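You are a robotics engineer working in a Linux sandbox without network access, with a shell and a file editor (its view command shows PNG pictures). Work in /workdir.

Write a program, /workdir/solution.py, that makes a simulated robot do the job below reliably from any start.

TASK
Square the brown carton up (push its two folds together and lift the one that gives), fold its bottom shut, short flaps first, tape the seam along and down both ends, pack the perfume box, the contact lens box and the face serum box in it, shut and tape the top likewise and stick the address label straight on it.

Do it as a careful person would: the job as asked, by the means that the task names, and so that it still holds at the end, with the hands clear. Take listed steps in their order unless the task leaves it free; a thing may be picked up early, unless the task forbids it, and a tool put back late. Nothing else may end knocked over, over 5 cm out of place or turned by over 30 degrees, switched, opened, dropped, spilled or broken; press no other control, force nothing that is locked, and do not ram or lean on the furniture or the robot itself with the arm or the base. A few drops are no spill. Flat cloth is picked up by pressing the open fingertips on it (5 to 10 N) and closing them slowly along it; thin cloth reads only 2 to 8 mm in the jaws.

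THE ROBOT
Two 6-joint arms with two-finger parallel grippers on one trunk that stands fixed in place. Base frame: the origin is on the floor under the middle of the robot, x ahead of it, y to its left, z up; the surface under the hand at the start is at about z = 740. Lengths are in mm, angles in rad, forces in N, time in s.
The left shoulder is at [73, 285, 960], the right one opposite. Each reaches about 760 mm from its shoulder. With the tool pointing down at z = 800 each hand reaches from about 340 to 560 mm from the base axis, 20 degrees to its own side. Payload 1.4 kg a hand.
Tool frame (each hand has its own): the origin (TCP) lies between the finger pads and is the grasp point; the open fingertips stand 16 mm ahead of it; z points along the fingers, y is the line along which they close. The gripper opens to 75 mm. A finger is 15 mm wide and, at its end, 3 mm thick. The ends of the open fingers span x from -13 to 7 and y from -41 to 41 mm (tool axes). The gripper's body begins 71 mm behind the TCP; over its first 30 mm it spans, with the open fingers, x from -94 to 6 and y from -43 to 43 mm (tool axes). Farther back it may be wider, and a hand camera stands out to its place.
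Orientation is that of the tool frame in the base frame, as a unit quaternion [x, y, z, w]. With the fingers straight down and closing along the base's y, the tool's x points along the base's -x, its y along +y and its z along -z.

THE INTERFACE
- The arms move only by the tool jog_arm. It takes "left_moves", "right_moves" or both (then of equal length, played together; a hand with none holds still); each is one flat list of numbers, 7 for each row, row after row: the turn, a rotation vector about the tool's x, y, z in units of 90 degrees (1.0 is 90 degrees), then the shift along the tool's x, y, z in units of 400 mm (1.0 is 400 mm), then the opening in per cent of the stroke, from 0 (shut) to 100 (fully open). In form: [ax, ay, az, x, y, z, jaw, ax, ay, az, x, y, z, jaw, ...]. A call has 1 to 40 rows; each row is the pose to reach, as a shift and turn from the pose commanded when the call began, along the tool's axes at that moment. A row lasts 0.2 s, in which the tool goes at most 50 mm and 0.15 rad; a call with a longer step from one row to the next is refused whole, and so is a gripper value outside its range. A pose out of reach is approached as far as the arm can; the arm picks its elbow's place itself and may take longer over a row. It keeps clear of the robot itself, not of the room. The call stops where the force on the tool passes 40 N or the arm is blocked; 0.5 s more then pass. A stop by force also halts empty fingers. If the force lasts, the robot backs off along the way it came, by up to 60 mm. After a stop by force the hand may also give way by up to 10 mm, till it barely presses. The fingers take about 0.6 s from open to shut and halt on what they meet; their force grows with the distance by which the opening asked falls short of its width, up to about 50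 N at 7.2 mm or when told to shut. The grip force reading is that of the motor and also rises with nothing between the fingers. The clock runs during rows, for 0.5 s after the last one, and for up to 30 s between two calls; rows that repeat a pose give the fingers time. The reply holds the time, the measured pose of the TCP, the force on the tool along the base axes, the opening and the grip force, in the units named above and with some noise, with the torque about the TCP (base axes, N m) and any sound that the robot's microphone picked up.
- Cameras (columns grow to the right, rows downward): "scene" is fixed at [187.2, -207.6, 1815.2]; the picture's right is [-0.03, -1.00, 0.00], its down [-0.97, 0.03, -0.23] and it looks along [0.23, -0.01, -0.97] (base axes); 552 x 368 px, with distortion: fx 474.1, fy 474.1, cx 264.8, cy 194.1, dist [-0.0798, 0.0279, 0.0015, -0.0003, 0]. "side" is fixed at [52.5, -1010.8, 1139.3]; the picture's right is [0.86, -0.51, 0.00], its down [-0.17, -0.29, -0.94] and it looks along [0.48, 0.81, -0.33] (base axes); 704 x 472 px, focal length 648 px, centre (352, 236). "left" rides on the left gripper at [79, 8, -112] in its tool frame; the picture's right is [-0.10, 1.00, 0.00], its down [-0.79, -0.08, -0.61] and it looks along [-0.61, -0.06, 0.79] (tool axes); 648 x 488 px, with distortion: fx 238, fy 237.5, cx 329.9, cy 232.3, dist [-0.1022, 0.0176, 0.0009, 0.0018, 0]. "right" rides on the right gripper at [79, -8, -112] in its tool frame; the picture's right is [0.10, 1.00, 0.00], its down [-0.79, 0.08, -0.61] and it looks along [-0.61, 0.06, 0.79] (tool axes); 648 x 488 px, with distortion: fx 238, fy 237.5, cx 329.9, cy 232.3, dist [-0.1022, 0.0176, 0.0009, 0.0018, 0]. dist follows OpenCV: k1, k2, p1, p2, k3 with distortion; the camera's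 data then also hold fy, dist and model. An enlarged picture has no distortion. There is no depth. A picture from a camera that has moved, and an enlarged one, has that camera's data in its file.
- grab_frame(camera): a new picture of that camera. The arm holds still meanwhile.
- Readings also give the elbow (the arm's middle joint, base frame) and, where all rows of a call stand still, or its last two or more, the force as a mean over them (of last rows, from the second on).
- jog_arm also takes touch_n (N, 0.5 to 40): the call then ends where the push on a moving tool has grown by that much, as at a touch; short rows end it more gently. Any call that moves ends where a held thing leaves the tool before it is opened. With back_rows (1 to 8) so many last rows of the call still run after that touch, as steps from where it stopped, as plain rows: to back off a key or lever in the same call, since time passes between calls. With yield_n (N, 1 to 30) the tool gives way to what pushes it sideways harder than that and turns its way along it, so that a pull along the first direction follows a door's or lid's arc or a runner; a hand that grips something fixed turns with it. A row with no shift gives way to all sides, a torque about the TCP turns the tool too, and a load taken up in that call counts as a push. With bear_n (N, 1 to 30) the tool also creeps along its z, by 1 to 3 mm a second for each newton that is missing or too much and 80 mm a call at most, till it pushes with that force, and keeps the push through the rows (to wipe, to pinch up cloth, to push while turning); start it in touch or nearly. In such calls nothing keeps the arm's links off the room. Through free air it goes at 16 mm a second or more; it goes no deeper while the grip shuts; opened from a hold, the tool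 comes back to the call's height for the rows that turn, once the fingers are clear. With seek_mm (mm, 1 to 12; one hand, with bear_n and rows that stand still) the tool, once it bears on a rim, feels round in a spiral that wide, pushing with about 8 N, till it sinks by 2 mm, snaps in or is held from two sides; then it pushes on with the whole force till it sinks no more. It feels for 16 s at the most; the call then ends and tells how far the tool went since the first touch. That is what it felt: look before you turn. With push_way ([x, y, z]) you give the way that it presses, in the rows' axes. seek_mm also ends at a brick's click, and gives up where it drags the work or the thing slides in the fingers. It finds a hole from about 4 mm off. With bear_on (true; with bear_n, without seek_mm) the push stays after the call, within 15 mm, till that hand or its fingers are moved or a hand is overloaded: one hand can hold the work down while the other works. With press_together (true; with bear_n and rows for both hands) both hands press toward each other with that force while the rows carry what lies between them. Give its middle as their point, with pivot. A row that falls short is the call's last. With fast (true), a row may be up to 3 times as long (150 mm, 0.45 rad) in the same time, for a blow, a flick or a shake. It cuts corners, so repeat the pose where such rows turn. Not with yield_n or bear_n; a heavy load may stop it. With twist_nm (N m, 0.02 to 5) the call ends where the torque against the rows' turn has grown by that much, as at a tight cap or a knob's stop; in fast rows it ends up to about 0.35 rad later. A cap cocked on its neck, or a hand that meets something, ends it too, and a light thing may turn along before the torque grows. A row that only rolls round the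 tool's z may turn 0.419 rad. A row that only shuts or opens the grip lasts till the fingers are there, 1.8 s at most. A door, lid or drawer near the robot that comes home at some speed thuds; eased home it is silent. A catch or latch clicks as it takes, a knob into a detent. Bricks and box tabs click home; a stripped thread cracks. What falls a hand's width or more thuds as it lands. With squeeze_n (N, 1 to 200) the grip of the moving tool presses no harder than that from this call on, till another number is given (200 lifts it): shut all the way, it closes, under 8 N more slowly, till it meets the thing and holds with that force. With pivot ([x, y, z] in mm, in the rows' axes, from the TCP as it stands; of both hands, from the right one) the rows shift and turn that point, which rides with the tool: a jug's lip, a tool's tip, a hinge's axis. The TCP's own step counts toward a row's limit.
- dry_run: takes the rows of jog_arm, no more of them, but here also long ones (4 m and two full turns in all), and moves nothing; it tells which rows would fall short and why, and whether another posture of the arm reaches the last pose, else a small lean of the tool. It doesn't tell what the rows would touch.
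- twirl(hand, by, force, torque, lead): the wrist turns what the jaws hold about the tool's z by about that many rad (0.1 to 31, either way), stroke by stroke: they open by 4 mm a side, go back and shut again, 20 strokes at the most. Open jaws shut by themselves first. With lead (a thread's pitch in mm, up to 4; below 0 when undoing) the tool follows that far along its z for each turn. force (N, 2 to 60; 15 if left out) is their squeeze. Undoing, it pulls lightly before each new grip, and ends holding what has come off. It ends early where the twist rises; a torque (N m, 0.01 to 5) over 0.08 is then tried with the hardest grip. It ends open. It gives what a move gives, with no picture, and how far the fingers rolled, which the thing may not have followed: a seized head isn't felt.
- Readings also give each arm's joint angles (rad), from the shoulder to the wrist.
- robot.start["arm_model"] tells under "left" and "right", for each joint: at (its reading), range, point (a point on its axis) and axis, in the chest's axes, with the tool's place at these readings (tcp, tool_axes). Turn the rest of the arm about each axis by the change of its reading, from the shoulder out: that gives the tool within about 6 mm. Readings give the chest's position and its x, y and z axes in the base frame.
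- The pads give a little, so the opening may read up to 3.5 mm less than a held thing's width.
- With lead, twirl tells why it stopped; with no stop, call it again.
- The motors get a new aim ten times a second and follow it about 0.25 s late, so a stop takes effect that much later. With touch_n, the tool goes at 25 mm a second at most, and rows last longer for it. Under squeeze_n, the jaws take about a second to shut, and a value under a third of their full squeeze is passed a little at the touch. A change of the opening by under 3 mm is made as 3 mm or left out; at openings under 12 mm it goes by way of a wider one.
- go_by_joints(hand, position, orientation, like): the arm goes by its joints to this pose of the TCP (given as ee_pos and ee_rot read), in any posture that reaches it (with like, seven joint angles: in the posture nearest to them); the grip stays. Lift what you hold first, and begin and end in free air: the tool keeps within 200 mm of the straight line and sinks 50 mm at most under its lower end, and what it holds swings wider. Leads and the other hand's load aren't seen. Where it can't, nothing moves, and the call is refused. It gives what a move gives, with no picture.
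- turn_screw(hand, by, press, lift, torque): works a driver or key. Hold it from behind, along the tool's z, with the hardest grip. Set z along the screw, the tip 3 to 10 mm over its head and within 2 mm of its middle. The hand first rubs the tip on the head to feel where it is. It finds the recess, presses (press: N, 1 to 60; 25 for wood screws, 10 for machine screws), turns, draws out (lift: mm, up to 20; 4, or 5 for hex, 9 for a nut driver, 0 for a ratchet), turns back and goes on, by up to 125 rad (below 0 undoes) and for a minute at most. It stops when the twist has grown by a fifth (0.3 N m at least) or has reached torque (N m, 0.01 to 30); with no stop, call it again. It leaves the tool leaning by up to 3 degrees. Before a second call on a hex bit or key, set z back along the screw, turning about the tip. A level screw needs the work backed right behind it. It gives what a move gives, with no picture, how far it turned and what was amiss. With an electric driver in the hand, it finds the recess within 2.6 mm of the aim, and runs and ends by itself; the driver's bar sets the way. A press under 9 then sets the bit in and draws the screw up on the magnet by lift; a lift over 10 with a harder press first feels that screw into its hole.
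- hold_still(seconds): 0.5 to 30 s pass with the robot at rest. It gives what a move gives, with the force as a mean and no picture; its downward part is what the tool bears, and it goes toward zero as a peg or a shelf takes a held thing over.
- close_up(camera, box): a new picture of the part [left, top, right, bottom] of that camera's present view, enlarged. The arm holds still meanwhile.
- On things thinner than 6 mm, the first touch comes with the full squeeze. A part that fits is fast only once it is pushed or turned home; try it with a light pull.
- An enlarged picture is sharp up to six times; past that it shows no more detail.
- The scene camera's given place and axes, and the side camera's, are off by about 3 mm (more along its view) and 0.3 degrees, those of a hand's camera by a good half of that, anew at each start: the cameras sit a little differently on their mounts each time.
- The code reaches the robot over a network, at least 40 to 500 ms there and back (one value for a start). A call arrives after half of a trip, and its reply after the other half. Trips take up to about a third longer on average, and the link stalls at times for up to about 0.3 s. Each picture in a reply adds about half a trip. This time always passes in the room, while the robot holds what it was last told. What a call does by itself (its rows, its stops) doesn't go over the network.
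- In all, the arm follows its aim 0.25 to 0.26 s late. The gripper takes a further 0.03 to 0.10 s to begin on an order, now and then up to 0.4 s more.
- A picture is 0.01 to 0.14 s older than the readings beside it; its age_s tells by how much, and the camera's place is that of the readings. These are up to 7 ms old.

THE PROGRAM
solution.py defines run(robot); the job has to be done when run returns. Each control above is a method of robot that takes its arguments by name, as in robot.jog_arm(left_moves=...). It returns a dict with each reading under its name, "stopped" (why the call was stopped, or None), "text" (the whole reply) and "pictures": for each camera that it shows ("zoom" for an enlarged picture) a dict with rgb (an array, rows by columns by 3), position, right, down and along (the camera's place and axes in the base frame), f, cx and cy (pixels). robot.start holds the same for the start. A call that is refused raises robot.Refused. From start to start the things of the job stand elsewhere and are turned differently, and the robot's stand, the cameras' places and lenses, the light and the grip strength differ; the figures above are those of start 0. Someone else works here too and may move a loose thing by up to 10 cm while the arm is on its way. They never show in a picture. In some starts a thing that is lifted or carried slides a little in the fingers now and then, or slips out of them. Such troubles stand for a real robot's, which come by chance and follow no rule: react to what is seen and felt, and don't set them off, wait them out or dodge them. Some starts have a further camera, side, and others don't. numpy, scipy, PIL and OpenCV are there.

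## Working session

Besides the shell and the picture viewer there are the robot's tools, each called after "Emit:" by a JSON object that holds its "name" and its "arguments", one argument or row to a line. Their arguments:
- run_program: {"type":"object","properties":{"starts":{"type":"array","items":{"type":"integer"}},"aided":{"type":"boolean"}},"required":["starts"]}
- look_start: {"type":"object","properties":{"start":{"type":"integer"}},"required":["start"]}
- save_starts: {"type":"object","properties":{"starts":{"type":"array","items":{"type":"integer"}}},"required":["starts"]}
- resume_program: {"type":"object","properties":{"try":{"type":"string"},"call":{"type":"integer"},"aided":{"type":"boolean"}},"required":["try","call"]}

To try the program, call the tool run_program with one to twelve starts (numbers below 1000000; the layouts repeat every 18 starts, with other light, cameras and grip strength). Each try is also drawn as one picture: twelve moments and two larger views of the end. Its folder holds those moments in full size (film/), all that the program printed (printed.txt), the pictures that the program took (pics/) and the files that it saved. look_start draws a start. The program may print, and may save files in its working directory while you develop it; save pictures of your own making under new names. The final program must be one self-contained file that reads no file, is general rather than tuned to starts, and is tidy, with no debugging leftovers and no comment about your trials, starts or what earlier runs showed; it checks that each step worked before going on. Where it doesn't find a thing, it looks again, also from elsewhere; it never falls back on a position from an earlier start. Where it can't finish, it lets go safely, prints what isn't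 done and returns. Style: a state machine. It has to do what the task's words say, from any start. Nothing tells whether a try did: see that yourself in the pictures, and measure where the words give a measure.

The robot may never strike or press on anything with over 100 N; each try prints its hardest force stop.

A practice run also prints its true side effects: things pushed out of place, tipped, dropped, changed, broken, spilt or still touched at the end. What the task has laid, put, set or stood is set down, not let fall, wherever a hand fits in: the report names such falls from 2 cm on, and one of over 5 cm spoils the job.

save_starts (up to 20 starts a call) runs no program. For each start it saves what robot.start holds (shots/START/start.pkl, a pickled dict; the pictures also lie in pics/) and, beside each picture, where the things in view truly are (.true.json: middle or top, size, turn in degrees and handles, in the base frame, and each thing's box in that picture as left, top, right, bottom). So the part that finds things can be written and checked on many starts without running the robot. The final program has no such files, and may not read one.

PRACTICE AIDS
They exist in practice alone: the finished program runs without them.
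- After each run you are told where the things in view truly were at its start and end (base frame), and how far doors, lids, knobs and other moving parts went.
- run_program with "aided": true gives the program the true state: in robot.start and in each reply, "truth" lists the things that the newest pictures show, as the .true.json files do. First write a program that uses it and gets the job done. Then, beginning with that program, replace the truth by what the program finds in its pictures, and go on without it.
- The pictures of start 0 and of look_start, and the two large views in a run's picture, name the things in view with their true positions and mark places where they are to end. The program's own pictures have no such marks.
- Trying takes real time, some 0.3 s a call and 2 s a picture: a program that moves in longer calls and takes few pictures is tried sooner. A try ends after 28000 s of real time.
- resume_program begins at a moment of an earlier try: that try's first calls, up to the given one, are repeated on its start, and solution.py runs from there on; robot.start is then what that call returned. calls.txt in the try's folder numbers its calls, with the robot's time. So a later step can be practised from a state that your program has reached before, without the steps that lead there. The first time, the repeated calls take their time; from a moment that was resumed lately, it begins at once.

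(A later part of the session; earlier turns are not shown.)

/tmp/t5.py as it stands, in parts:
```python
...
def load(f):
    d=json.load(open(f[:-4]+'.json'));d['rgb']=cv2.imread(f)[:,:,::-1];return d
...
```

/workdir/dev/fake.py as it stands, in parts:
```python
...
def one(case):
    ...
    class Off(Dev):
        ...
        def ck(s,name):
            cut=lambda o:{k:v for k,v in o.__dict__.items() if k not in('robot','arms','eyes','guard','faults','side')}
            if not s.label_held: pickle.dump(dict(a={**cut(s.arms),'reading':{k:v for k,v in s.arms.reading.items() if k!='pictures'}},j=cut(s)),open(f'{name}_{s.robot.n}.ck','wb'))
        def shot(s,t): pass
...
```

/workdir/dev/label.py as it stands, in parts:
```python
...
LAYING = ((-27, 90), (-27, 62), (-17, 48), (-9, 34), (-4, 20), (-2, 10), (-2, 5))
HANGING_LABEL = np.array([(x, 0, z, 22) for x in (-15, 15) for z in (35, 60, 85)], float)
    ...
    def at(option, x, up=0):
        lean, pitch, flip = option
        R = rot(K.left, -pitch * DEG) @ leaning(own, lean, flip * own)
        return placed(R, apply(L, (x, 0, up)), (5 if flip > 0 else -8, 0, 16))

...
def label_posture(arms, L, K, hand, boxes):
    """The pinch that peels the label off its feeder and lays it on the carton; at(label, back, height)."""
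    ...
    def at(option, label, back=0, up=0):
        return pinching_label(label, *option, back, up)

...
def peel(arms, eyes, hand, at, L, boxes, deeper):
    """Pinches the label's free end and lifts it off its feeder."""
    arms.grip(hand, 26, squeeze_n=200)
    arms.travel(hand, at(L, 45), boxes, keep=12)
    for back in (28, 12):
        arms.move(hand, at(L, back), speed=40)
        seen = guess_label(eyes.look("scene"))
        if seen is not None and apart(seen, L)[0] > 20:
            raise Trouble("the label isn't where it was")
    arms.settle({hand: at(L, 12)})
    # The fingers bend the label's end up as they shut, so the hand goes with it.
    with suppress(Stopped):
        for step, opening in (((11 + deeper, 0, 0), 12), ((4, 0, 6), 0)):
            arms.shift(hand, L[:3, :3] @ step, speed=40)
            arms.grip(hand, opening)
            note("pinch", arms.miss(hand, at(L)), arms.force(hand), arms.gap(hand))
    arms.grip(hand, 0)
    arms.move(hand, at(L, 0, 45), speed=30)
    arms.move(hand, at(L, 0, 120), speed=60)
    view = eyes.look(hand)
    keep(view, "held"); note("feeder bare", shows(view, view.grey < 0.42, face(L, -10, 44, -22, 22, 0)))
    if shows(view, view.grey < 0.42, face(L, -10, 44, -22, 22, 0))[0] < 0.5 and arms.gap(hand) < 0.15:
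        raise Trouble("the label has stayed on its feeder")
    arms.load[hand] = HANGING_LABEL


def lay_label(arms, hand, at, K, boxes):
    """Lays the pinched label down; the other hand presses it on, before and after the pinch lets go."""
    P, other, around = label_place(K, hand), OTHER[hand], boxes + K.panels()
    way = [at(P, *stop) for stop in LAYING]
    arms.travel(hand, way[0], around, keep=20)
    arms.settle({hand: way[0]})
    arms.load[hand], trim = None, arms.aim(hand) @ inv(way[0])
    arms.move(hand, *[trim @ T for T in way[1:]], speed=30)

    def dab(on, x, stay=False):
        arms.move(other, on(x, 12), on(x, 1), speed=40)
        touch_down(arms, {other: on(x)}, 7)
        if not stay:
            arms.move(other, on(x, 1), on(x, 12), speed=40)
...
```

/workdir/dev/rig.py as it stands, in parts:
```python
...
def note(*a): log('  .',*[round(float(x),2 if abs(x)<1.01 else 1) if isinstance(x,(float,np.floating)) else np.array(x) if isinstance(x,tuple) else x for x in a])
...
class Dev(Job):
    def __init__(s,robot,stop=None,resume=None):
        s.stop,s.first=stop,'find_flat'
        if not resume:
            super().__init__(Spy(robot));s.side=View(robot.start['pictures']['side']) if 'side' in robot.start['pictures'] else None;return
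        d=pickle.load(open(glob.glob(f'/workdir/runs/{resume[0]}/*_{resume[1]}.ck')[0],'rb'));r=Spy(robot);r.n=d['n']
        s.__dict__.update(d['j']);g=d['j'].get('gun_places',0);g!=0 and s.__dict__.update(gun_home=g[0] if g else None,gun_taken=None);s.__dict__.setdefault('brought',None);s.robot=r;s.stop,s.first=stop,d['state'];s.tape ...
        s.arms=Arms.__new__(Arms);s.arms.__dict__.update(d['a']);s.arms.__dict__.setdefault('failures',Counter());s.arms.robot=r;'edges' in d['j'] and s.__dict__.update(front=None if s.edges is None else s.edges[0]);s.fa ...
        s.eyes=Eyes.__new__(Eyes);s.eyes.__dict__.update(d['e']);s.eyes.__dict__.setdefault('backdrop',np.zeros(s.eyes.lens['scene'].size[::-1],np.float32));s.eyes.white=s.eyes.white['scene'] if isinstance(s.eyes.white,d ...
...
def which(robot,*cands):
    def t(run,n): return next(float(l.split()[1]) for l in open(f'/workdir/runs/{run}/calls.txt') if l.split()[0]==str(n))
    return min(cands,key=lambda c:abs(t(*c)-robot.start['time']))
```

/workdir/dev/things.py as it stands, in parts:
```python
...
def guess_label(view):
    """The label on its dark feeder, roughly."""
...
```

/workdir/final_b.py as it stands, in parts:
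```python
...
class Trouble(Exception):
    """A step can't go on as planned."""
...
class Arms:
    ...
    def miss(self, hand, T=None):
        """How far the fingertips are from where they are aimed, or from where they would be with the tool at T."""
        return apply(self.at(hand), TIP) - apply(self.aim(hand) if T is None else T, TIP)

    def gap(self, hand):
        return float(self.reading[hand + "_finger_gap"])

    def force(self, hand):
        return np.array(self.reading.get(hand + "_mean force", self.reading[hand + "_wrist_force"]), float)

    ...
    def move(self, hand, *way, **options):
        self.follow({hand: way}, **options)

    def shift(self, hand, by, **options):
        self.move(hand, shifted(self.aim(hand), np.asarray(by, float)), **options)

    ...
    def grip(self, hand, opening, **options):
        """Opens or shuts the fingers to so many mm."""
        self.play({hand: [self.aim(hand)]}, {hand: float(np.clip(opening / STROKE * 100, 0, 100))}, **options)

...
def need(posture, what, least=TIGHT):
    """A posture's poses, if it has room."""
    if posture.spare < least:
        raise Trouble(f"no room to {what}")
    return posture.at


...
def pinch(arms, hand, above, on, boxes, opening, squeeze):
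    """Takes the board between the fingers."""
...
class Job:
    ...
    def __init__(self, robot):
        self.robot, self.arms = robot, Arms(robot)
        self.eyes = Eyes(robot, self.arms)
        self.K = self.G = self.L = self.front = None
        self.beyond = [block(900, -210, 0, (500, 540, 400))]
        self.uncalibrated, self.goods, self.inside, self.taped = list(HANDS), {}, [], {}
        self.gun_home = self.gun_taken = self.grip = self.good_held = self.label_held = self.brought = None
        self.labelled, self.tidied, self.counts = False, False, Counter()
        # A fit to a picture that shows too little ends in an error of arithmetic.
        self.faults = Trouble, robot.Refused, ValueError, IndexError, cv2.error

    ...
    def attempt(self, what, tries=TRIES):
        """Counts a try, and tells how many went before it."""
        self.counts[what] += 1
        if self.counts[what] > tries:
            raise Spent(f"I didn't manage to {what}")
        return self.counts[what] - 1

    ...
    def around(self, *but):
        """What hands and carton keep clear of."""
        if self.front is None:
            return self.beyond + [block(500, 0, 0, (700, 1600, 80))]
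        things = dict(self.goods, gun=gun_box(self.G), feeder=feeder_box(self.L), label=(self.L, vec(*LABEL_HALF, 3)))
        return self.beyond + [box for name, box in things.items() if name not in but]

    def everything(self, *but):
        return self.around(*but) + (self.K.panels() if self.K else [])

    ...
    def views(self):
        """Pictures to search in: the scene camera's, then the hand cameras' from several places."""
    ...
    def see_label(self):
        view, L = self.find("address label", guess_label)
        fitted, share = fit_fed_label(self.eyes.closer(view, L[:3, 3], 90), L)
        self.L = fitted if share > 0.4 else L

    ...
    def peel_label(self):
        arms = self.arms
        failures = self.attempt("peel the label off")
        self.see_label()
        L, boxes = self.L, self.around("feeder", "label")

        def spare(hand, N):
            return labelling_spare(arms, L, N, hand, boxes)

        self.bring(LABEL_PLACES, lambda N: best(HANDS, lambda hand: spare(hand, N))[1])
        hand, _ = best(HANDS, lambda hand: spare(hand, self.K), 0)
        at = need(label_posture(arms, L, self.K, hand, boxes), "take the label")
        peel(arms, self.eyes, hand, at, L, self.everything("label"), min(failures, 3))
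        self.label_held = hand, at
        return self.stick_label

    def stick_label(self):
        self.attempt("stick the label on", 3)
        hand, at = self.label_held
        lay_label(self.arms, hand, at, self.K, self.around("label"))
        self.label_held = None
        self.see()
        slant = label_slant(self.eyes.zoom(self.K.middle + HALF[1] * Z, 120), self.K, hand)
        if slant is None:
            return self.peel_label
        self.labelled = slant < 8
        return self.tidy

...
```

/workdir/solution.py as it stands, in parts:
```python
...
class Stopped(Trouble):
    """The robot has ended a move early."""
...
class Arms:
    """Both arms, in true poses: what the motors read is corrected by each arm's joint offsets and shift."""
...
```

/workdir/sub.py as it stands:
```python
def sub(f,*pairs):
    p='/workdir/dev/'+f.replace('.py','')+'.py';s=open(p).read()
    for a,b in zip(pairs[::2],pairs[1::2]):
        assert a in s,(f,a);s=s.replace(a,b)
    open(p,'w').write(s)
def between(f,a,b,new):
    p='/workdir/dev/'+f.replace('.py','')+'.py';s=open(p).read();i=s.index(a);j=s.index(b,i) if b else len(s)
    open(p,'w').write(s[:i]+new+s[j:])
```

View /tmp/a.png

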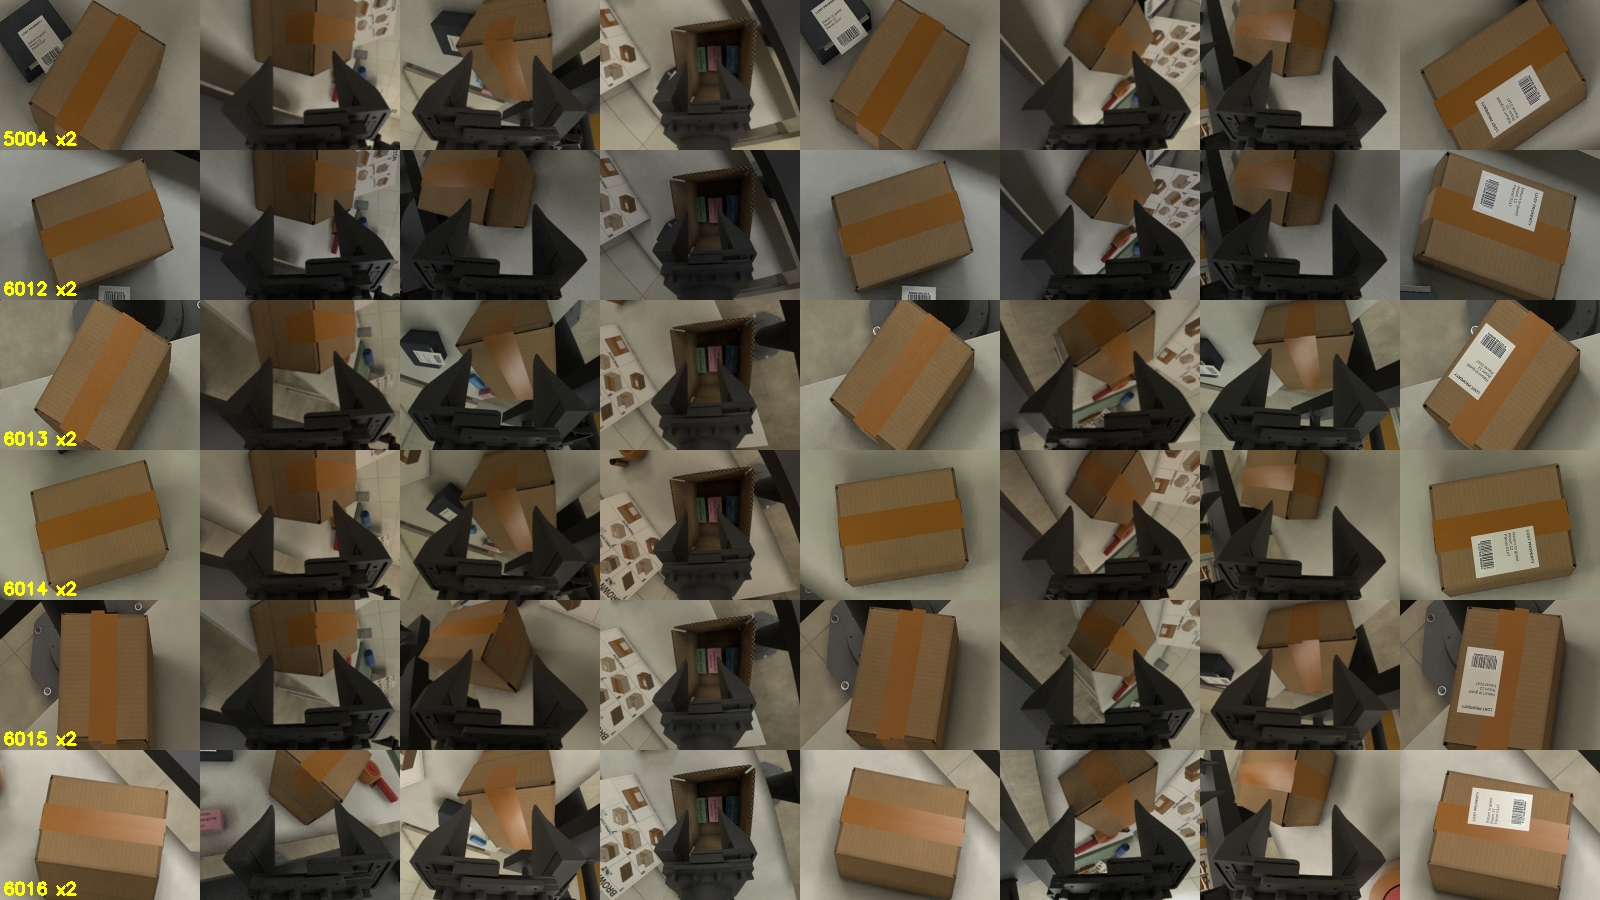

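View /tmp/b.png

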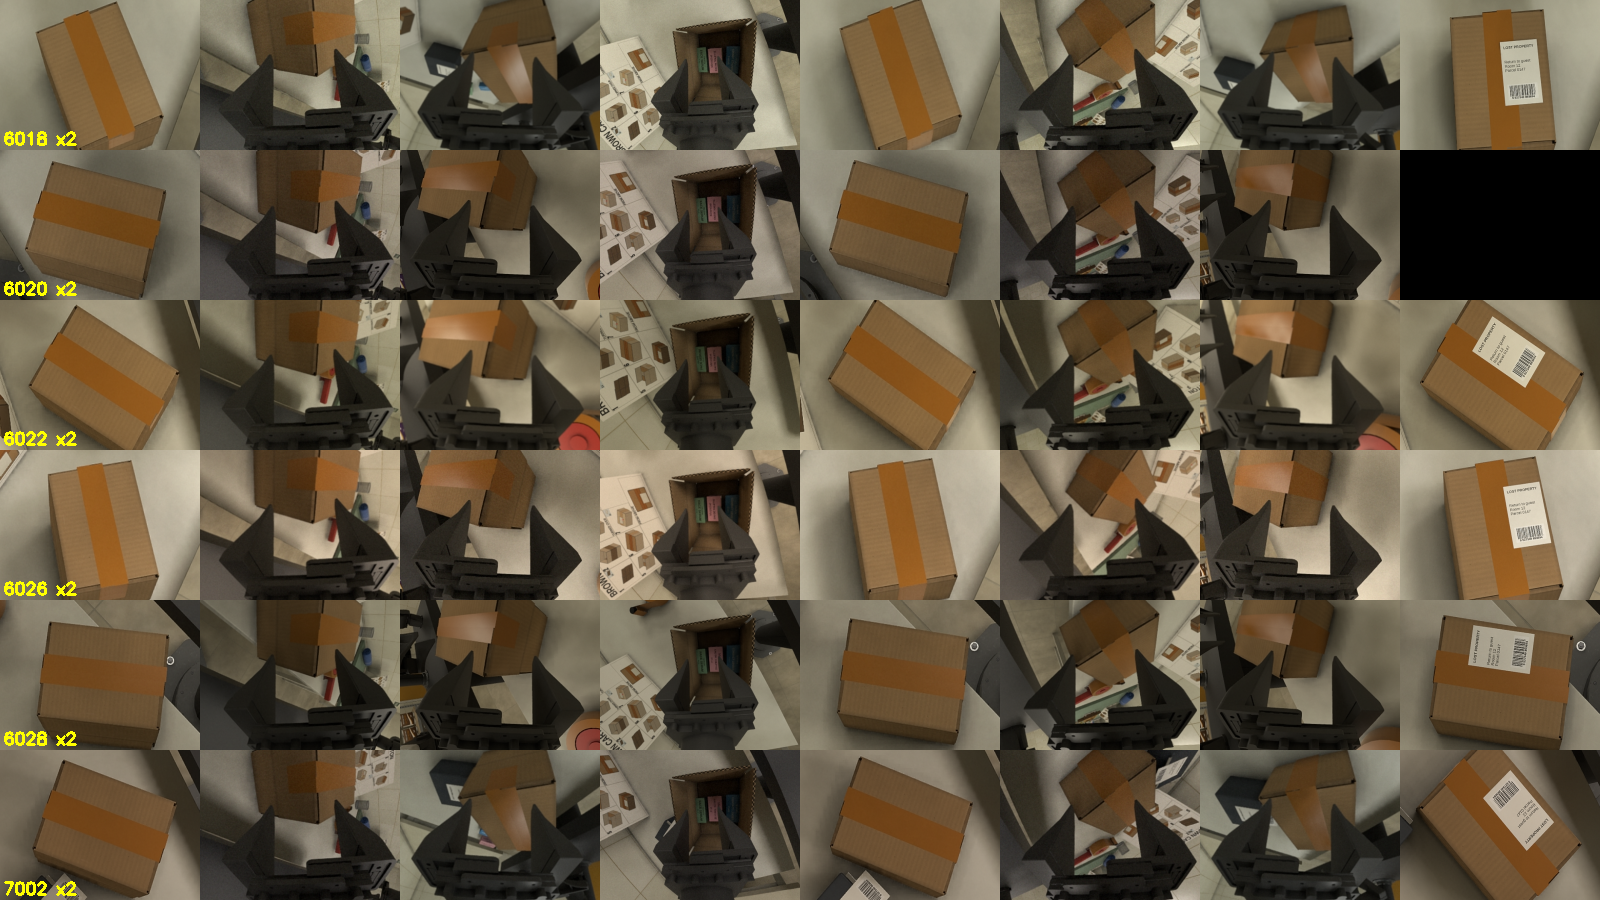

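```bash
cd /workdir; cat > /tmp/e.py <<'E'
from sub import *
between('label','    # The fingers bend the label\'s end up','    arms.move(hand, at(L, 0, 45), speed=30)','''    with suppress(Stopped):
        arms.shift(hand, (11 + deeper) * L[:3, 0], speed=40)
        arms.grip(hand, 12)
    # The fingers bend the label's end up as they shut, so the hand goes with it; higher still after each stop.
    for step in ((4, 0, 6), (0, 0, 5), (0, 0, 5), (0, 0, 5)):
        note("label pinch", arms.miss(hand, at(L)), arms.force(hand), arms.gap(hand))
        with suppress(Stopped):
            arms.shift(hand, L[:3, :3] @ step, speed=40)
            arms.grip(hand, 0)
            break
    note("label pinched", arms.miss(hand, at(L)), arms.force(hand), arms.gap(hand))
    arms.grip(hand, 0)
''')
sub('label','''        raise Trouble("the label has stayed on its feeder")
    arms.load[hand] = HANGING_LABEL
''','''        raise Trouble("the label has stayed on its feeder")
''','''    way = [at(P, *stop) for stop in LAYING]
''','''    way = [at(P, *stop) for stop in LAYING]
    arms.load[hand] = HANGING_LABEL
''')
sub('job','self.good_held = self.label_held = self.brought = None','self.good_held = self.pinch = self.label_held = self.brought = None',
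'''        failures = self.attempt("peel the label off")
        self.see_label()
''','''        failures = self.attempt("peel the label off")
        if self.pinch and arms.gap(self.pinch[0]) < 0.6 and guess_label(next(self.views())) is None:
            print("The label has come away in the fingers.")
            self.label_held = self.pinch
            return self.stick_label
        self.see_label()
''','''        at = need(label_posture(arms, L, self.K, hand, boxes), "take the label")
        peel(arms, self.eyes, hand, at, L, self.everything("label"), min(failures, 3))
        self.label_held = hand, at
''','''        self.pinch = hand, need(label_posture(arms, L, self.K, hand, boxes), "take the label")
        peel(arms, self.eyes, *self.pinch, L, self.everything("label"), min(failures, 3))
        self.label_held = self.pinch
''','''        hand, at = self.label_held
        lay_label(self.arms, hand, at, self.K, self.around("label"))
        self.label_held = None
''','''        hand, at = self.label_held
        lay_label(self.arms, hand, at, self.K, self.around("label"))
        self.label_held = self.pinch = None
''')
sub('rig','if not s.label_held: pickle','if not s.label_held and not s.pinch: pickle',"s.__dict__.setdefault('brought',None);","s.__dict__.setdefault('brought',None);s.__dict__.setdefault('pinch',None);")
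E
PYTHONPATH=. python3 /tmp/e.py; grep -n "def peel" -A32 dev/label.py; grep -n "def guess_label" -A32 dev/things.py; cat mk.sh; cat dev/main.py
```

```text
57:def peel(arms, eyes, hand, at, L, boxes, deeper):
58-    """Pinches the label's free end and lifts it off its feeder."""
59-    arms.grip(hand, 26, squeeze_n=200)
60-    arms.travel(hand, at(L, 45), boxes, keep=12)
61-    for back in (28, 12):
62-        arms.move(hand, at(L, back), speed=40)
63-        seen = guess_label(eyes.look("scene"))
64-        if seen is not None and apart(seen, L)[0] > 20:
65-            raise Trouble("the label isn't where it was")
66-    arms.settle({hand: at(L, 12)})
67-    with suppress(Stopped):
68-        arms.shift(hand, (11 + deeper) * L[:3, 0], speed=40)
69-        arms.grip(hand, 12)
70-    # The fingers bend the label's end up as they shut, so the hand goes with it; higher still after each stop.
71-    for step in ((4, 0, 6), (0, 0, 5), (0, 0, 5), (0, 0, 5)):
72-        note("label pinch", arms.miss(hand, at(L)), arms.force(hand), arms.gap(hand))
73-        with suppress(Stopped):
74-            arms.shift(hand, L[:3, :3] @ step, speed=40)
75-            arms.grip(hand, 0)
76-            break
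77-    note("label pinched", arms.miss(hand, at(L)), arms.force(hand), arms.gap(hand))
78-    arms.grip(hand, 0)
79-    arms.move(hand, at(L, 0, 45), speed=30)
80-    arms.move(hand, at(L, 0, 120), speed=60)
81-    view = eyes.look(hand)
82-    keep(view, "held"); note("feeder bare", shows(view, view.grey < 0.42, face(L, -10, 44, -22, 22, 0)))
83-    if shows(view, view.grey < 0.42, face(L, -10, 44, -22, 22, 0))[0] < 0.5 and arms.gap(hand) < 0.15:
84-        raise Trouble("the label has stayed on its feeder")
85-
86-
87-def lay_label(arms, hand, at, K, boxes):
88-    """Lays the pinched label down; the other hand presses it on, before and after the pinch lets go."""
89-    P, other, around = label_place(K, hand), OTHER[hand], boxes + K.panels()
67:def guess_label(view):
68-    """The label on its dark feeder, roughly."""
69-    dark, white = view.grey < 0.42, (view.grey > 0.6) & (np.linalg.norm(view.chroma, axis=2) < 0.15)
70-    parts = [(dark, oblong(-22, 88, 36, 54), 0.3), (dark, oblong(-22, 88, -54, -36), 0.3), (dark, oblong(56, 88, -54, 54), 0.3),
71-             (white, oblong(-46, 46, -26, 26), 0.5)]
72-    L, value = Plan(view, LABEL_LEVEL, 3.0, (300, -350), (780, 420)).match(parts, np.arange(-72, 73, 4) * DEG)
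73-    return shifted(L, (LABEL_LEVEL - TABLE) * Z) if value > 1.1 else None
74-
75-
76-def fit_label(view, L, image, outline):
77-    """The label's pose from some of its outline, and the share of that which was found."""
78-    points, along = edge_points([(*corner, 0) for corner in outline], 2.5)
79-    x, share, _ = fit_edges(view, (points, along, np.cross(along, Z)), image, lambda x: inv(slid(L, x)) @ view.T,
80-                            (1, 1, 0.02), (16, 8, 4), 0.15)
81-    return slid(L, x), share
82-
83-
84-def fit_fed_label(view, L):
85-    """As fit_label, from the edges that stand out against the feeder."""
86-    a, b = LABEL_HALF
87-    solid = cv2.morphologyEx(view.grey, cv2.MORPH_CLOSE, np.ones((7, 7), np.uint8))
88-    return fit_label(view, L, solid, ((-15, -b), (a, -b), (a, b), (-15, b)))
89-
90-
91-def feeder_box(L):
92-    return L @ pose(np.eye(3), FEEDER[0]), FEEDER[1]
#!/bin/bash
cd /workdir/dev; cat kin.py cam.py body.py flat.py carton.py sight.py things.py arms.py moves.py eyes.py square.py turn.py fold.py gun.py tape.py pack.py label.py job.py rig.py main.py > ../solution.py; cd ..; python3 -m py_compile solution.py
def run(robot):
    Dev(robot).run()
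```

```bash
cd /workdir; cat > /tmp/e.py <<'E'
from sub import *
sub('job','''        if self.pinch and arms.gap(self.pinch[0]) < 0.6 and guess_label(next(self.views())) is None:
            print("The label has come away in the fingers.")
''','''        if self.pinch and guess_label(next(self.views())) is None:
            print("The label has come away on the fingers.")
            arms.grip(self.pinch[0], 0)
''')
E
PYTHONPATH=. python3 /tmp/e.py; cat > dev/main.py <<'E'
def run(robot):
    J=Dev(robot)
    if os.getcwd().endswith(('8001','8002')):
        move=J.arms.move;once=[1]
        def m(hand,*w,**k):
            if J.pinch and not J.label_held and k.get('speed')==30 and once:
                once.pop();raise Stopped('test stop')
            return move(hand,*w,**k)
        Arms.move,old=(lambda s,*a,**k: m(*a,**k)),None
    J.run()
E
./mk.sh; tail -14 solution.py; head -3 runs/097_start4005/log.txt; ls runs/097_start4005 | head -5
```

```text
    log('     ',*[f"{''.join(w[0] for w in k.split()[2:4]) or 'fw'}{np.round(np.array(T[k]['centre'])-b[0][:3,3]).astype(int)}" for b,k in zip(M.panels(),names) if k in T])
def which(robot,*cands):
    def t(run,n): return next(float(l.split()[1]) for l in open(f'/workdir/runs/{run}/calls.txt') if l.split()[0]==str(n))
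    return min(cands,key=lambda c:abs(t(*c)-robot.start['time']))
def run(robot):
    J=Dev(robot)
    if os.getcwd().endswith(('8001','8002')):
        move=J.arms.move;once=[1]
        def m(hand,*w,**k):
            if J.pinch and not J.label_held and k.get('speed')==30 and once:
                once.pop();raise Stopped('test stop')
            return move(hand,*w,**k)
        Arms.move,old=(lambda s,*a,**k: m(*a,**k)),None
    J.run()
find_flat n=0 t=0 cpu=1
  . flat [ 380.  -200.4] 10.0 0.57
calibrate n=5 t=7 cpu=1
calibrate_19.ck
calibrate_37.ck
calibrate_5.ck
calls.txt
check_tape_1438.ck
```

```bash
cd /workdir; ls runs/097_*/peel_label*.ck; cat > /tmp/main_test.py <<'E'
def run(robot):
    J=Dev(robot,resume=which(robot,*CANDS))
    move=Arms.move;once=[1]
    def m(s,hand,*w,**k):
        if J.pinch and not J.label_held and k.get('speed')==30 and once:
            once.pop();raise Stopped('test stop')
        return move(s,hand,*w,**k)
    Arms.move=m
    J.run()
E
printf 'def run(robot):\n    Dev(robot).run()\n' > dev/main.py; ./mk.sh
```

```text
runs/097_start3996/peel_label_975.ck
runs/097_start3997/peel_label_857.ck
runs/097_start3999/peel_label_826.ck
runs/097_start4000/peel_label_954.ck
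runs/097_start4001/peel_label_853.ck
runs/097_start4002/peel_label_846.ck
runs/097_start4005/peel_label_1453.ck
runs/097_start4008/peel_label_835.ck
runs/097_start4009/peel_label_905.ck
runs/097_start4010/peel_label_951.ck
runs/097_start4012/peel_label_927.ck
runs/097_start4013/peel_label_1251.ck
```

Emit:
{"name": "run_program", "arguments": {
  "starts": [6020,7003,7004,7005,7007,7008,7009,7011,7013,7015,7017,7019]
}}

```text
start 6020: the program ran to its end; ended at 1100 s after 567 calls; force stops 2, the hardest at 47 N; side effects: perfume box was let fall 5 cm into its place; picture: runs/102_start6020/film.png
truly, at the start (base frame, mm): brown carton middle [340.0, -108.0, 742.0], turned -79.0 degrees; perfume box middle [357.0, 194.0, 758.0], turned 119.0 degrees; brown carton inside top [296.0, -117.0, 818.0], turned -79.0 degrees; contact lens box middle [272.0, 184.0, 753.0], turned 95.0 degrees; face serum box middle [526.0, 264.0, 757.0], turned -100.0 degrees; address label middle [535.0, 101.0, 815.0], turned -118.0 degrees; brown carton left wall middle [334.0, -79.0, 748.0], turned to 2.0 degrees (shut 90.0, open 0.0); brown carton left bottom flap middle [251.0, -96.0, 748.0], turned to 0.0 degrees (shut 90.0, open 0.0); brown carton front bottom flap middle [253.0, -126.0, 742.0], turned to 0.0 degrees (shut 90.0, open 0.0); brown carton left top flap middle [417.0, -62.0, 748.0], turned to 0.0 degrees (shut 90.0, open 0.0); brown carton front top flap middle [427.0, -91.0, 742.0], turned to 0.0 degrees (shut 90.0, open 0.0); brown carton back wall middle [370.0, -255.0, 751.0], turned to 178.0 degrees (shut 90.0, open 0.0); brown carton back bottom flap middle [283.0, -273.0, 751.0], turned to 0.0 degrees (shut 90.0, open 0.0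); brown carton back top flap middle [457.0, -238.0, 751.0], turned to 0.0 degrees (shut 90.0, open 0.0); brown carton right wall middle [376.0, -285.0, 744.0], turned to 2.0 degrees (shut 90.0, open 0.0); brown carton right bottom flap middle [293.0, -302.0, 744.0], turned to -0.0 degrees (shut 90.0, open 0.0)
truly, at the end (base frame, mm): brown carton middle [354.0, 113.0, 792.0], turned -131.0 degrees; perfume box middle [327.0, 241.0, 765.0], turned 141.0 degrees; brown carton inside top [296.0, 164.0, 748.0], turned -131.0 degrees; contact lens box middle [251.0, 193.0, 760.0], turned 49.0 degrees; face serum box middle [334.0, 119.0, 764.0], turned 48.0 degrees; address label middle [535.0, 101.0, 815.0], turned -118.0 degrees; red tape gun middle [426.0, -518.0, 769.0], turned 22.0 degrees; brown carton back top flap middle [235.0, 212.0, 881.0], turned to -1.1 degrees (shut 90.0, open 0.0); brown carton left top flap middle [366.0, 243.0, 877.0], turned to -1.3 degrees (shut 90.0, open 0.0); brown carton back wall middle [236.0, 212.0, 792.0], turned to 91.5 degrees (shut 90.0, open 0.0)
truly, parts that move: brown carton left wall turns from 90 (shut) to 0 (open) degrees: 2 at the start, 2 to 135 on the way, 88.5 at the end; brown carton left bottom flap turns from 90 (shut) to 0 (open) degrees: 0 at the start, 0 to 141 on the way, 89.8 at the end; brown carton front bottom flap turns from 90 (shut) to 0 (open) degrees: 0 at the start, -25.7 to 90.3 on the way, 90.1 at the end; brown carton left top flap turns from 90 (shut) to 0 (open) degrees: 0 at the start, -1.5 to 1.5 on the way, -1.3 at the end; brown carton front top flap turns from 90 (shut) to 0 (open) degrees: 0 at the start, -36.2 to 1.6 on the way, -21.6 at the end; brown carton back wall turns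 from 90 (shut) to 0 (open) degrees: 178 at the start, 45 to 178 on the way, 91.5 at the end; brown carton back bottom flap turns from 90 (shut) to 0 (open) degrees: 0 at the start, -14.9 to 90.3 on the way, 90.1 at the end; brown carton back top flap turns from 90 (shut) to 0 (open) degrees: 0 at the start, -1.2 to 4 on the way, -1.1 at the end
pack: the carton has been moved
fold_shorts: no room to carry the carton
fold_shorts: no room to carry the carton
fold_shorts: no room to carry the carton
fold_shorts: no room to carry the carton
fold_shorts: no room to carry the carton
fold_shorts: no room to carry the carton
fold_shorts: I didn't manage to fold the right short flap of the top

start 7003: the program ran to its end; ended at 2213 s after 1218 calls; force stops 0; side effects: none; picture: runs/102_start7003/film.png
truly, at the start (base frame, mm): brown carton middle [529.0, -151.0, 742.0], turned -72.0 degrees; perfume box middle [381.0, 36.0, 758.0], turned -178.0 degrees; brown carton inside top [486.0, -165.0, 818.0], turned -72.0 degrees; contact lens box middle [420.0, 220.0, 753.0], turned 142.0 degrees; face serum box middle [490.0, 38.0, 757.0], turned 33.0 degrees; address label middle [618.0, 68.0, 815.0], turned -68.0 degrees; brown carton left bottom flap middle [439.0, -149.0, 748.0], turned to 0.0 degrees (shut 90.0, open 0.0); brown carton front bottom flap middle [444.0, -179.0, 742.0], turned to 0.0 degrees (shut 90.0, open 0.0); brown carton left wall middle [520.0, -123.0, 748.0], turned to 2.0 degrees (shut 90.0, open 0.0); brown carton back bottom flap middle [490.0, -321.0, 751.0], turned to 0.0 degrees (shut 90.0, open 0.0); brown carton right bottom flap middle [503.0, -349.0, 744.0], turned to -0.0 degrees (shut 90.0, open 0.0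); brown carton back wall middle [575.0, -294.0, 751.0], turned to 178.0 degrees (shut 90.0, open 0.0); brown carton left top flap middle [601.0, -97.0, 748.0], turned to 0.0 degrees (shut 90.0, open 0.0); brown carton front top flap middle [613.0, -124.0, 742.0], turned to 0.0 degrees (shut 90.0, open 0.0); brown carton back top flap middle [659.0, -267.0, 751.0], turned to 0.0 degrees (shut 90.0, open 0.0); label feeder middle [649.0, 80.0, 777.0], turned -68.0 degrees
truly, at the end (base frame, mm): brown carton middle [476.0, -90.0, 792.0], turned -48.0 degrees; perfume box middle [430.0, -138.0, 765.0], turned -46.0 degrees; brown carton inside top [419.0, -141.0, 748.0], turned -48.0 degrees; contact lens box middle [383.0, -180.0, 760.0], turned -47.0 degrees; face serum box middle [470.0, -113.0, 764.0], turned 133.0 degrees; address label middle [402.0, -172.0, 845.0], turned -137.0 degrees; red tape gun middle [537.0, -541.0, 769.0], turned 10.0 degrees
truly, parts that move: brown carton left bottom flap turns from 90 (shut) to 0 (open) degrees: 0 at the start, 0 to 141.9 on the way, 89.7 at the end; brown carton front bottom flap turns from 90 (shut) to 0 (open) degrees: 0 at the start, -24 to 90.3 on the way, 90 at the end; brown carton left wall turns from 90 (shut) to 0 (open) degrees: 2 at the start, 2 to 135 on the way, 89.1 at the end; brown carton back bottom flap turns from 90 (shut) to 0 (open) degrees: 0 at the start, -25.3 to 90.3 on the way, 90 at the end; brown carton right bottom flap turns from 90 (shut) to 0 (open) degrees: -0 at the start, -0 to 148.5 on the way, 89.7 at the end; brown carton back wall turns from 90 (shut) to 0 (open) degrees: 178 at the start, 45 to 178 on the way, 90.9 at the end; brown carton left top flap turns from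 90 (shut) to 0 (open) degrees: 0 at the start, -1.3 to 140.3 on the way, 90 at the end; brown carton front top flap turns from 90 (shut) to 0 (open) degrees: 0 at the start, -27.2 to 90.3 on the way, 90.2 at the end
tape: stopped in row 7 (right hand): the held thing left the tool
tape: the fingers missed the tape gun's handle
tape: the fingers missed the tape gun's handle
tape: the fingers missed the tape gun's handle
tape: the tape gun has slid in the fingers
pack: stopped in row 7 (left hand): the held thing left the tool

start 7004: the program ran to its end; ended at 1579 s after 940 calls; force stops 0; side effects: none; picture: runs/102_start7004/film.png
truly, at the start (base frame, mm): brown carton middle [487.0, -170.0, 742.0], turned -74.0 degrees; perfume box middle [297.0, -29.0, 758.0], turned -116.0 degrees; brown carton inside top [445.0, -182.0, 818.0], turned -74.0 degrees; contact lens box middle [491.0, 220.0, 753.0], turned -151.0 degrees; face serum box middle [327.0, 208.0, 757.0], turned 24.0 degrees; address label middle [548.0, 67.0, 815.0], turned -116.0 degrees; brown carton left bottom flap middle [397.0, -164.0, 748.0], turned to 0.0 degrees (shut 90.0, open 0.0); brown carton front bottom flap middle [402.0, -194.0, 742.0], turned to 0.0 degrees (shut 90.0, open 0.0); brown carton back bottom flap middle [444.0, -339.0, 751.0], turned to 0.0 degrees (shut 90.0, open 0.0); brown carton left wall middle [479.0, -141.0, 748.0], turned to 2.0 degrees (shut 90.0, open 0.0); brown carton right bottom flap middle [456.0, -366.0, 744.0], turned to -0.0 degrees (shut 90.0, open 0.0); brown carton back wall middle [529.0, -314.0, 751.0], turned to 178.0 degrees (shut 90.0, open 0.0); brown carton right wall middle [537.0, -343.0, 744.0],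 turned to 2.0 degrees (shut 90.0, open 0.0); brown carton left top flap middle [561.0, -117.0, 748.0], turned to 0.0 degrees (shut 90.0, open 0.0); brown carton front top flap middle [573.0, -145.0, 742.0], turned to 0.0 degrees (shut 90.0, open 0.0); brown carton back top flap middle [614.0, -289.0, 751.0], turned to 0.0 degrees (shut 90.0, open 0.0)
truly, at the end (base frame, mm): brown carton middle [443.0, -91.0, 792.0], turned -47.0 degrees; perfume box middle [396.0, -146.0, 765.0], turned -46.0 degrees; brown carton inside top [386.0, -143.0, 748.0], turned -47.0 degrees; contact lens box middle [354.0, -184.0, 760.0], turned -47.0 degrees; face serum box middle [435.0, -111.0, 764.0], turned 132.0 degrees; address label middle [367.0, -171.0, 845.0], turned -138.0 degrees; red tape gun middle [466.0, -546.0, 769.0], turned -7.0 degrees
truly, parts that move: brown carton left bottom flap turns from 90 (shut) to 0 (open) degrees: 0 at the start, 0 to 138.1 on the way, 89.7 at the end; brown carton front bottom flap turns from 90 (shut) to 0 (open) degrees: 0 at the start, -25.2 to 90.3 on the way, 90 at the end; brown carton back bottom flap turns from 90 (shut) to 0 (open) degrees: 0 at the start, -30.6 to 90.3 on the way, 90 at the end; brown carton left wall turns from 90 (shut) to 0 (open) degrees: 2 at the start, 2 to 135 on the way, 89 at the end; brown carton right bottom flap turns from 90 (shut) to 0 (open) degrees: -0 at the start, -0 to 147.1 on the way, 89.7 at the end; brown carton back wall turns from 90 (shut) to 0 (open) degrees: 178 at the start, 45 to 178 on the way, 91 at the end; brown carton right wall turns from 90 (shut) to 0 (open) degrees: 2 at the start, 2 to 135 on the way, 89 at the end; brown carton left top flap turns from 90 (shut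) to 0 (open) degrees: 0 at the start, -1.5 to 136.2 on the way, 89.9 at the end

start 7005: the program ran to its end; ended at 1150 s after 624 calls; force stops 0; side effects: lp serum on the floor; lp serum was dropped, not set down; face serum box was let fall 73 cm into its place; picture: runs/102_start7005/film.png
truly, at the start (base frame, mm): brown carton middle [489.0, -87.0, 742.0], turned -63.0 degrees; perfume box middle [467.0, 170.0, 758.0], turned 47.0 degrees; brown carton inside top [449.0, -108.0, 818.0], turned -63.0 degrees; contact lens box middle [400.0, 319.0, 753.0], turned -66.0 degrees; face serum box middle [590.0, 282.0, 757.0], turned 6.0 degrees; address label middle [602.0, 121.0, 815.0], turned -67.0 degrees; brown carton left bottom flap middle [400.0, -99.0, 748.0], turned to 0.0 degrees (shut 90.0, open 0.0); brown carton front bottom flap middle [410.0, -128.0, 742.0], turned to 0.0 degrees (shut 90.0, open 0.0); brown carton left wall middle [475.0, -60.0, 748.0], turned to 2.0 degrees (shut 90.0, open 0.0); brown carton back bottom flap middle [479.0, -261.0, 751.0], turned to 0.0 degrees (shut 90.0, open 0.0); brown carton left top flap middle [550.0, -21.0, 748.0], turned to 0.0 degrees (shut 90.0, open 0.0); brown carton front top flap middle [568.0, -46.0, 742.0], turned to 0.0 degrees (shut 90.0, open 0.0); brown carton right bottom flap middle [496.0, -286.0, 744.0], turned to -0.0 degrees (shut 90.0, open 0.0); brown carton back wall middle [558.0, -220.0, 751.0], turned to 178.0 degrees (shut 90.0, open 0.0); brown carton right wall middle [572.0, -247.0, 744.0], turned to 2.0 degrees (shut 90.0, open 0.0); label feeder middle [632.0, 134.0, 777.0], turned -67.0 degrees
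truly, at the end (base frame, mm): 
truly, parts that move: brown carton left bottom flap turns from 90 (shut) to 0 (open) degrees: 0 at the start, 0 to 142.7 on the way, 89.9 at the end; brown carton front bottom flap turns from 90 (shut) to 0 (open) degrees: 0 at the start, -26 to 90.3 on the way, 90.2 at the end; brown carton left wall turns from 90 (shut) to 0 (open) degrees: 2 at the start, 2 to 135 on the way, 89.2 at the end; brown carton back bottom flap turns from 90 (shut) to 0 (open) degrees: 0 at the start, -16.1 to 90.3 on the way, 90.3 at the end; brown carton left top flap turns from 90 (shut) to 0 (open) degrees: 0 at the start, -0.4 to 0 on the way, -0.4 at the end; brown carton front top flap turns from 90 (shut) to 0 (open) degrees: 0 at the start, -9.6 to 6.6 on the way, 0.6 at the end; brown carton right bottom flap turns from 90 (shut) to 0 (open) degrees: -0 at the start, -0 to 144.6 on the way, 89.9 at the end; brown carton back wall turns from 90 (shut) to 0 (open) degrees: 178 at the start, 45 to 178 on the way, 90.8 at the end
pack: the face serum box isn't where it was
pack: I can't find the face serum box

start 7007: the program ran to its end; ended at 1750 s after 1021 calls; force stops 0; side effects: none; picture: runs/102_start7007/film.png
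truly, at the start (base frame, mm): brown carton middle [482.0, -193.0, 742.0], turned -110.0 degrees; perfume box middle [390.0, 8.0, 758.0], turned -28.0 degrees; brown carton inside top [440.0, -177.0, 818.0], turned -110.0 degrees; contact lens box middle [523.0, 156.0, 753.0], turned 92.0 degrees; face serum box middle [328.0, 189.0, 757.0], turned -17.0 degrees; address label middle [508.0, 10.0, 815.0], turned -90.0 degrees; brown carton left bottom flap middle [412.0, -135.0, 748.0], turned to 0.0 degrees (shut 90.0, open 0.0); brown carton front bottom flap middle [398.0, -162.0, 742.0], turned to 0.0 degrees (shut 90.0, open 0.0); brown carton back bottom flap middle [347.0, -303.0, 751.0], turned to 0.0 degrees (shut 90.0, open 0.0); brown carton left wall middle [492.0, -164.0, 748.0], turned to 2.0 degrees (shut 90.0, open 0.0); brown carton right bottom flap middle [340.0, -333.0, 744.0], turned to -0.0 degrees (shut 90.0, open 0.0); brown carton back wall middle [430.0, -333.0, 751.0], turned to 178.0 degrees (shut 90.0, open 0.0); brown carton right wall middle [420.0, -362.0, 744.0], turned to 2.0 degrees (shut 90.0, open 0.0); brown carton left top flap middle [572.0, -193.0, 748.0], turned to 0.0 degrees (shut 90.0, open 0.0); brown carton front top flap middle [565.0, -223.0, 742.0], turned to 0.0 degrees (shut 90.0, open 0.0); label feeder middle [541.0, 10.0, 777.0], turned -90.0 degrees
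truly, at the end (base frame, mm): brown carton middle [457.0, -229.0, 792.0], turned -63.0 degrees; perfume box middle [399.0, -271.0, 765.0], turned 118.0 degrees; brown carton inside top [388.0, -264.0, 748.0], turned -63.0 degrees; contact lens box middle [347.0, -299.0, 760.0], turned 117.0 degrees; face serum box middle [446.0, -251.0, 764.0], turned 118.0 degrees; address label middle [361.0, -287.0, 845.0], turned -153.0 degrees; brown carton back wall middle [321.0, -300.0, 792.0], turned to 90.7 degrees (shut 90.0, open 0.0); brown carton back top flap middle [355.0, -283.0, 843.0], turned to 90.2 degrees (shut 90.0, open 0.0); brown carton right top flap middle [420.0, -326.0, 839.0], turned to 89.9 degrees (shut 90.0, open 0.0); brown carton right wall middle [437.0, -360.0, 792.0], turned to 89.3 degrees (shut 90.0, open 0.0); brown carton back bottom flap middle [355.0, -283.0, 742.0], turned to 90.0 degrees (shut 90.0, open 0.0); brown carton right bottom flap middle [420.0, -326.0, 745.0], turned to 89.7 degrees (shut 90.0, open 0.0); red tape gun middle [533.0, -566.0, 769.0], turned 34.0 degrees
truly, parts that move: brown carton left bottom flap turns from 90 (shut) to 0 (open) degrees: 0 at the start, 0 to 137.9 on the way, 89.7 at the end; brown carton front bottom flap turns from 90 (shut) to 0 (open) degrees: 0 at the start, -23.7 to 90.3 on the way, 90 at the end; brown carton back bottom flap turns from 90 (shut) to 0 (open) degrees: 0 at the start, -31.4 to 90.3 on the way, 90 at the end; brown carton left wall turns from 90 (shut) to 0 (open) degrees: 2 at the start, 2 to 135 on the way, 89.3 at the end; brown carton right bottom flap turns from 90 (shut) to 0 (open) degrees: -0 at the start, -0 to 146.6 on the way, 89.7 at the end; brown carton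 back wall turns from 90 (shut) to 0 (open) degrees: 178 at the start, 45 to 178 on the way, 90.7 at the end; brown carton right wall turns from 90 (shut) to 0 (open) degrees: 2 at the start, 2 to 135 on the way, 89.3 at the end; brown carton left top flap turns from 90 (shut) to 0 (open) degrees: 0 at the start, -1.1 to 137.5 on the way, 89.9 at the end
pack: the face serum box isn't where it was
pack: the face serum box isn't where it was
pack: the perfume box isn't where it was

start 7008: the program ran to its end; ended at 1751 s after 605 calls; force stops 0; side effects: none; picture: runs/102_start7008/film.png
truly, at the start (base frame, mm): brown carton middle [343.0, -190.0, 742.0], turned -95.0 degrees; perfume box middle [325.0, 132.0, 758.0], turned -164.0 degrees; brown carton inside top [299.0, -186.0, 818.0], turned -95.0 degrees; contact lens box middle [422.0, 24.0, 753.0], turned 85.0 degrees; face serum box middle [423.0, 293.0, 757.0], turned -72.0 degrees; address label middle [528.0, 90.0, 815.0], turned -81.0 degrees; brown carton left bottom flap middle [261.0, -153.0, 748.0], turned to 0.0 degrees (shut 90.0, open 0.0); brown carton left wall middle [346.0, -160.0, 748.0], turned to 2.0 degrees (shut 90.0, open 0.0); brown carton front bottom flap middle [255.0, -182.0, 742.0], turned to 0.0 degrees (shut 90.0, open 0.0); brown carton left top flap middle [430.0, -168.0, 748.0], turned to 0.0 degrees (shut 90.0, open 0.0); brown carton front top flap middle [432.0, -198.0, 742.0], turned to 0.0 degrees (shut 90.0, open 0.0); label feeder middle [560.0, 95.0, 777.0], turned -81.0 degrees; brown carton back bottom flap middle [241.0, -332.0, 751.0], turned to 0.0 degrees (shut 90.0, open 0.0); brown carton back wall middle [330.0, -340.0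, 751.0], turned to 178.0 degrees (shut 90.0, open 0.0); brown carton right bottom flap middle [242.0, -362.0, 744.0], turned to -0.0 degrees (shut 90.0, open 0.0); brown carton right wall middle [327.0, -370.0, 744.0], turned to 2.0 degrees (shut 90.0, open 0.0)
truly, at the end (base frame, mm): brown carton middle [343.0, -190.0, 742.0], turned -95.0 degrees; perfume box middle [325.0, 132.0, 758.0], turned -164.0 degrees; brown carton inside top [299.0, -186.0, 818.0], turned -95.0 degrees; contact lens box middle [422.0, 24.0, 753.0], turned 85.0 degrees; face serum box middle [423.0, 293.0, 757.0], turned -72.0 degrees; address label middle [528.0, 90.0, 815.0], turned -81.0 degrees; brown carton right bottom flap middle [242.0, -362.0, 744.0], turned to -0.0 degrees (shut 90.0, open 0.0); brown carton back bottom flap middle [241.0, -332.0, 751.0], turned to 0.0 degrees (shut 90.0, open 0.0); brown carton right wall middle [327.0, -370.0, 744.0], turned to 2.0 degrees (shut 90.0, open 0.0); red tape gun middle [434.0, -571.0, 769.0], turned 21.0 degrees; brown carton back wall middle [330.0, -340.0, 751.0], turned to 178.0 degrees (shut 90.0, open 0.0); brown carton right top flap middle [412.0, -377.0, 744.0], turned to -0.0 degrees (shut 90.0, open 0.0); brown carton back top flap middle [418.0, -348.0, 751.0], turned to 0.0 degrees (shut 90.0, open 0.0)
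truly, parts that move: brown carton left bottom flap turns from 90 (shut) to 0 (open) degrees: 0 at the start, 0 to 0 on the way, 0 at the end; brown carton left wall turns from 90 (shut) to 0 (open) degrees: 2 at the start, 2 to 2 on the way, 2 at the end; brown carton front bottom flap turns from 90 (shut) to 0 (open) degrees: 0 at the start, 0 to 0 on the way, 0 at the end; brown carton left top flap turns from 90 (shut) to 0 (open) degrees: 0 at the start, 0 to 0 on the way, 0 at the end; brown carton front top flap turns from 90 (shut) to 0 (open) degrees: 0 at the start, 0 to 0 on the way, 0 at the end; brown carton back bottom flap turns from 90 (shut) to 0 (open) degrees: 0 at the start, 0 to 0 on the way, 0 at the end; brown carton back wall turns from 90 (shut) to 0 (open) degrees: 178 at the start, 178 to 178 on the way, 178 at the end; brown carton right bottom flap turns from 90 (shut) to 0 (open) degrees: -0 at the start, -0 to -0 on the way, -0 at the end
clear_table: the contact lens box isn't where it was
clear_table: the contact lens box isn't where it was
clear_table: the contact lens box isn't where it was
clear_table: the contact lens box isn't where it was
clear_table: the contact lens box isn't where it was
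clear_table: the contact lens box isn't where it was
clear_table: I didn't manage to move the contact lens box aside

start 7009: the program ran to its end; ended at 1725 s after 1037 calls; force stops 0; side effects: none; picture: runs/102_start7009/film.png
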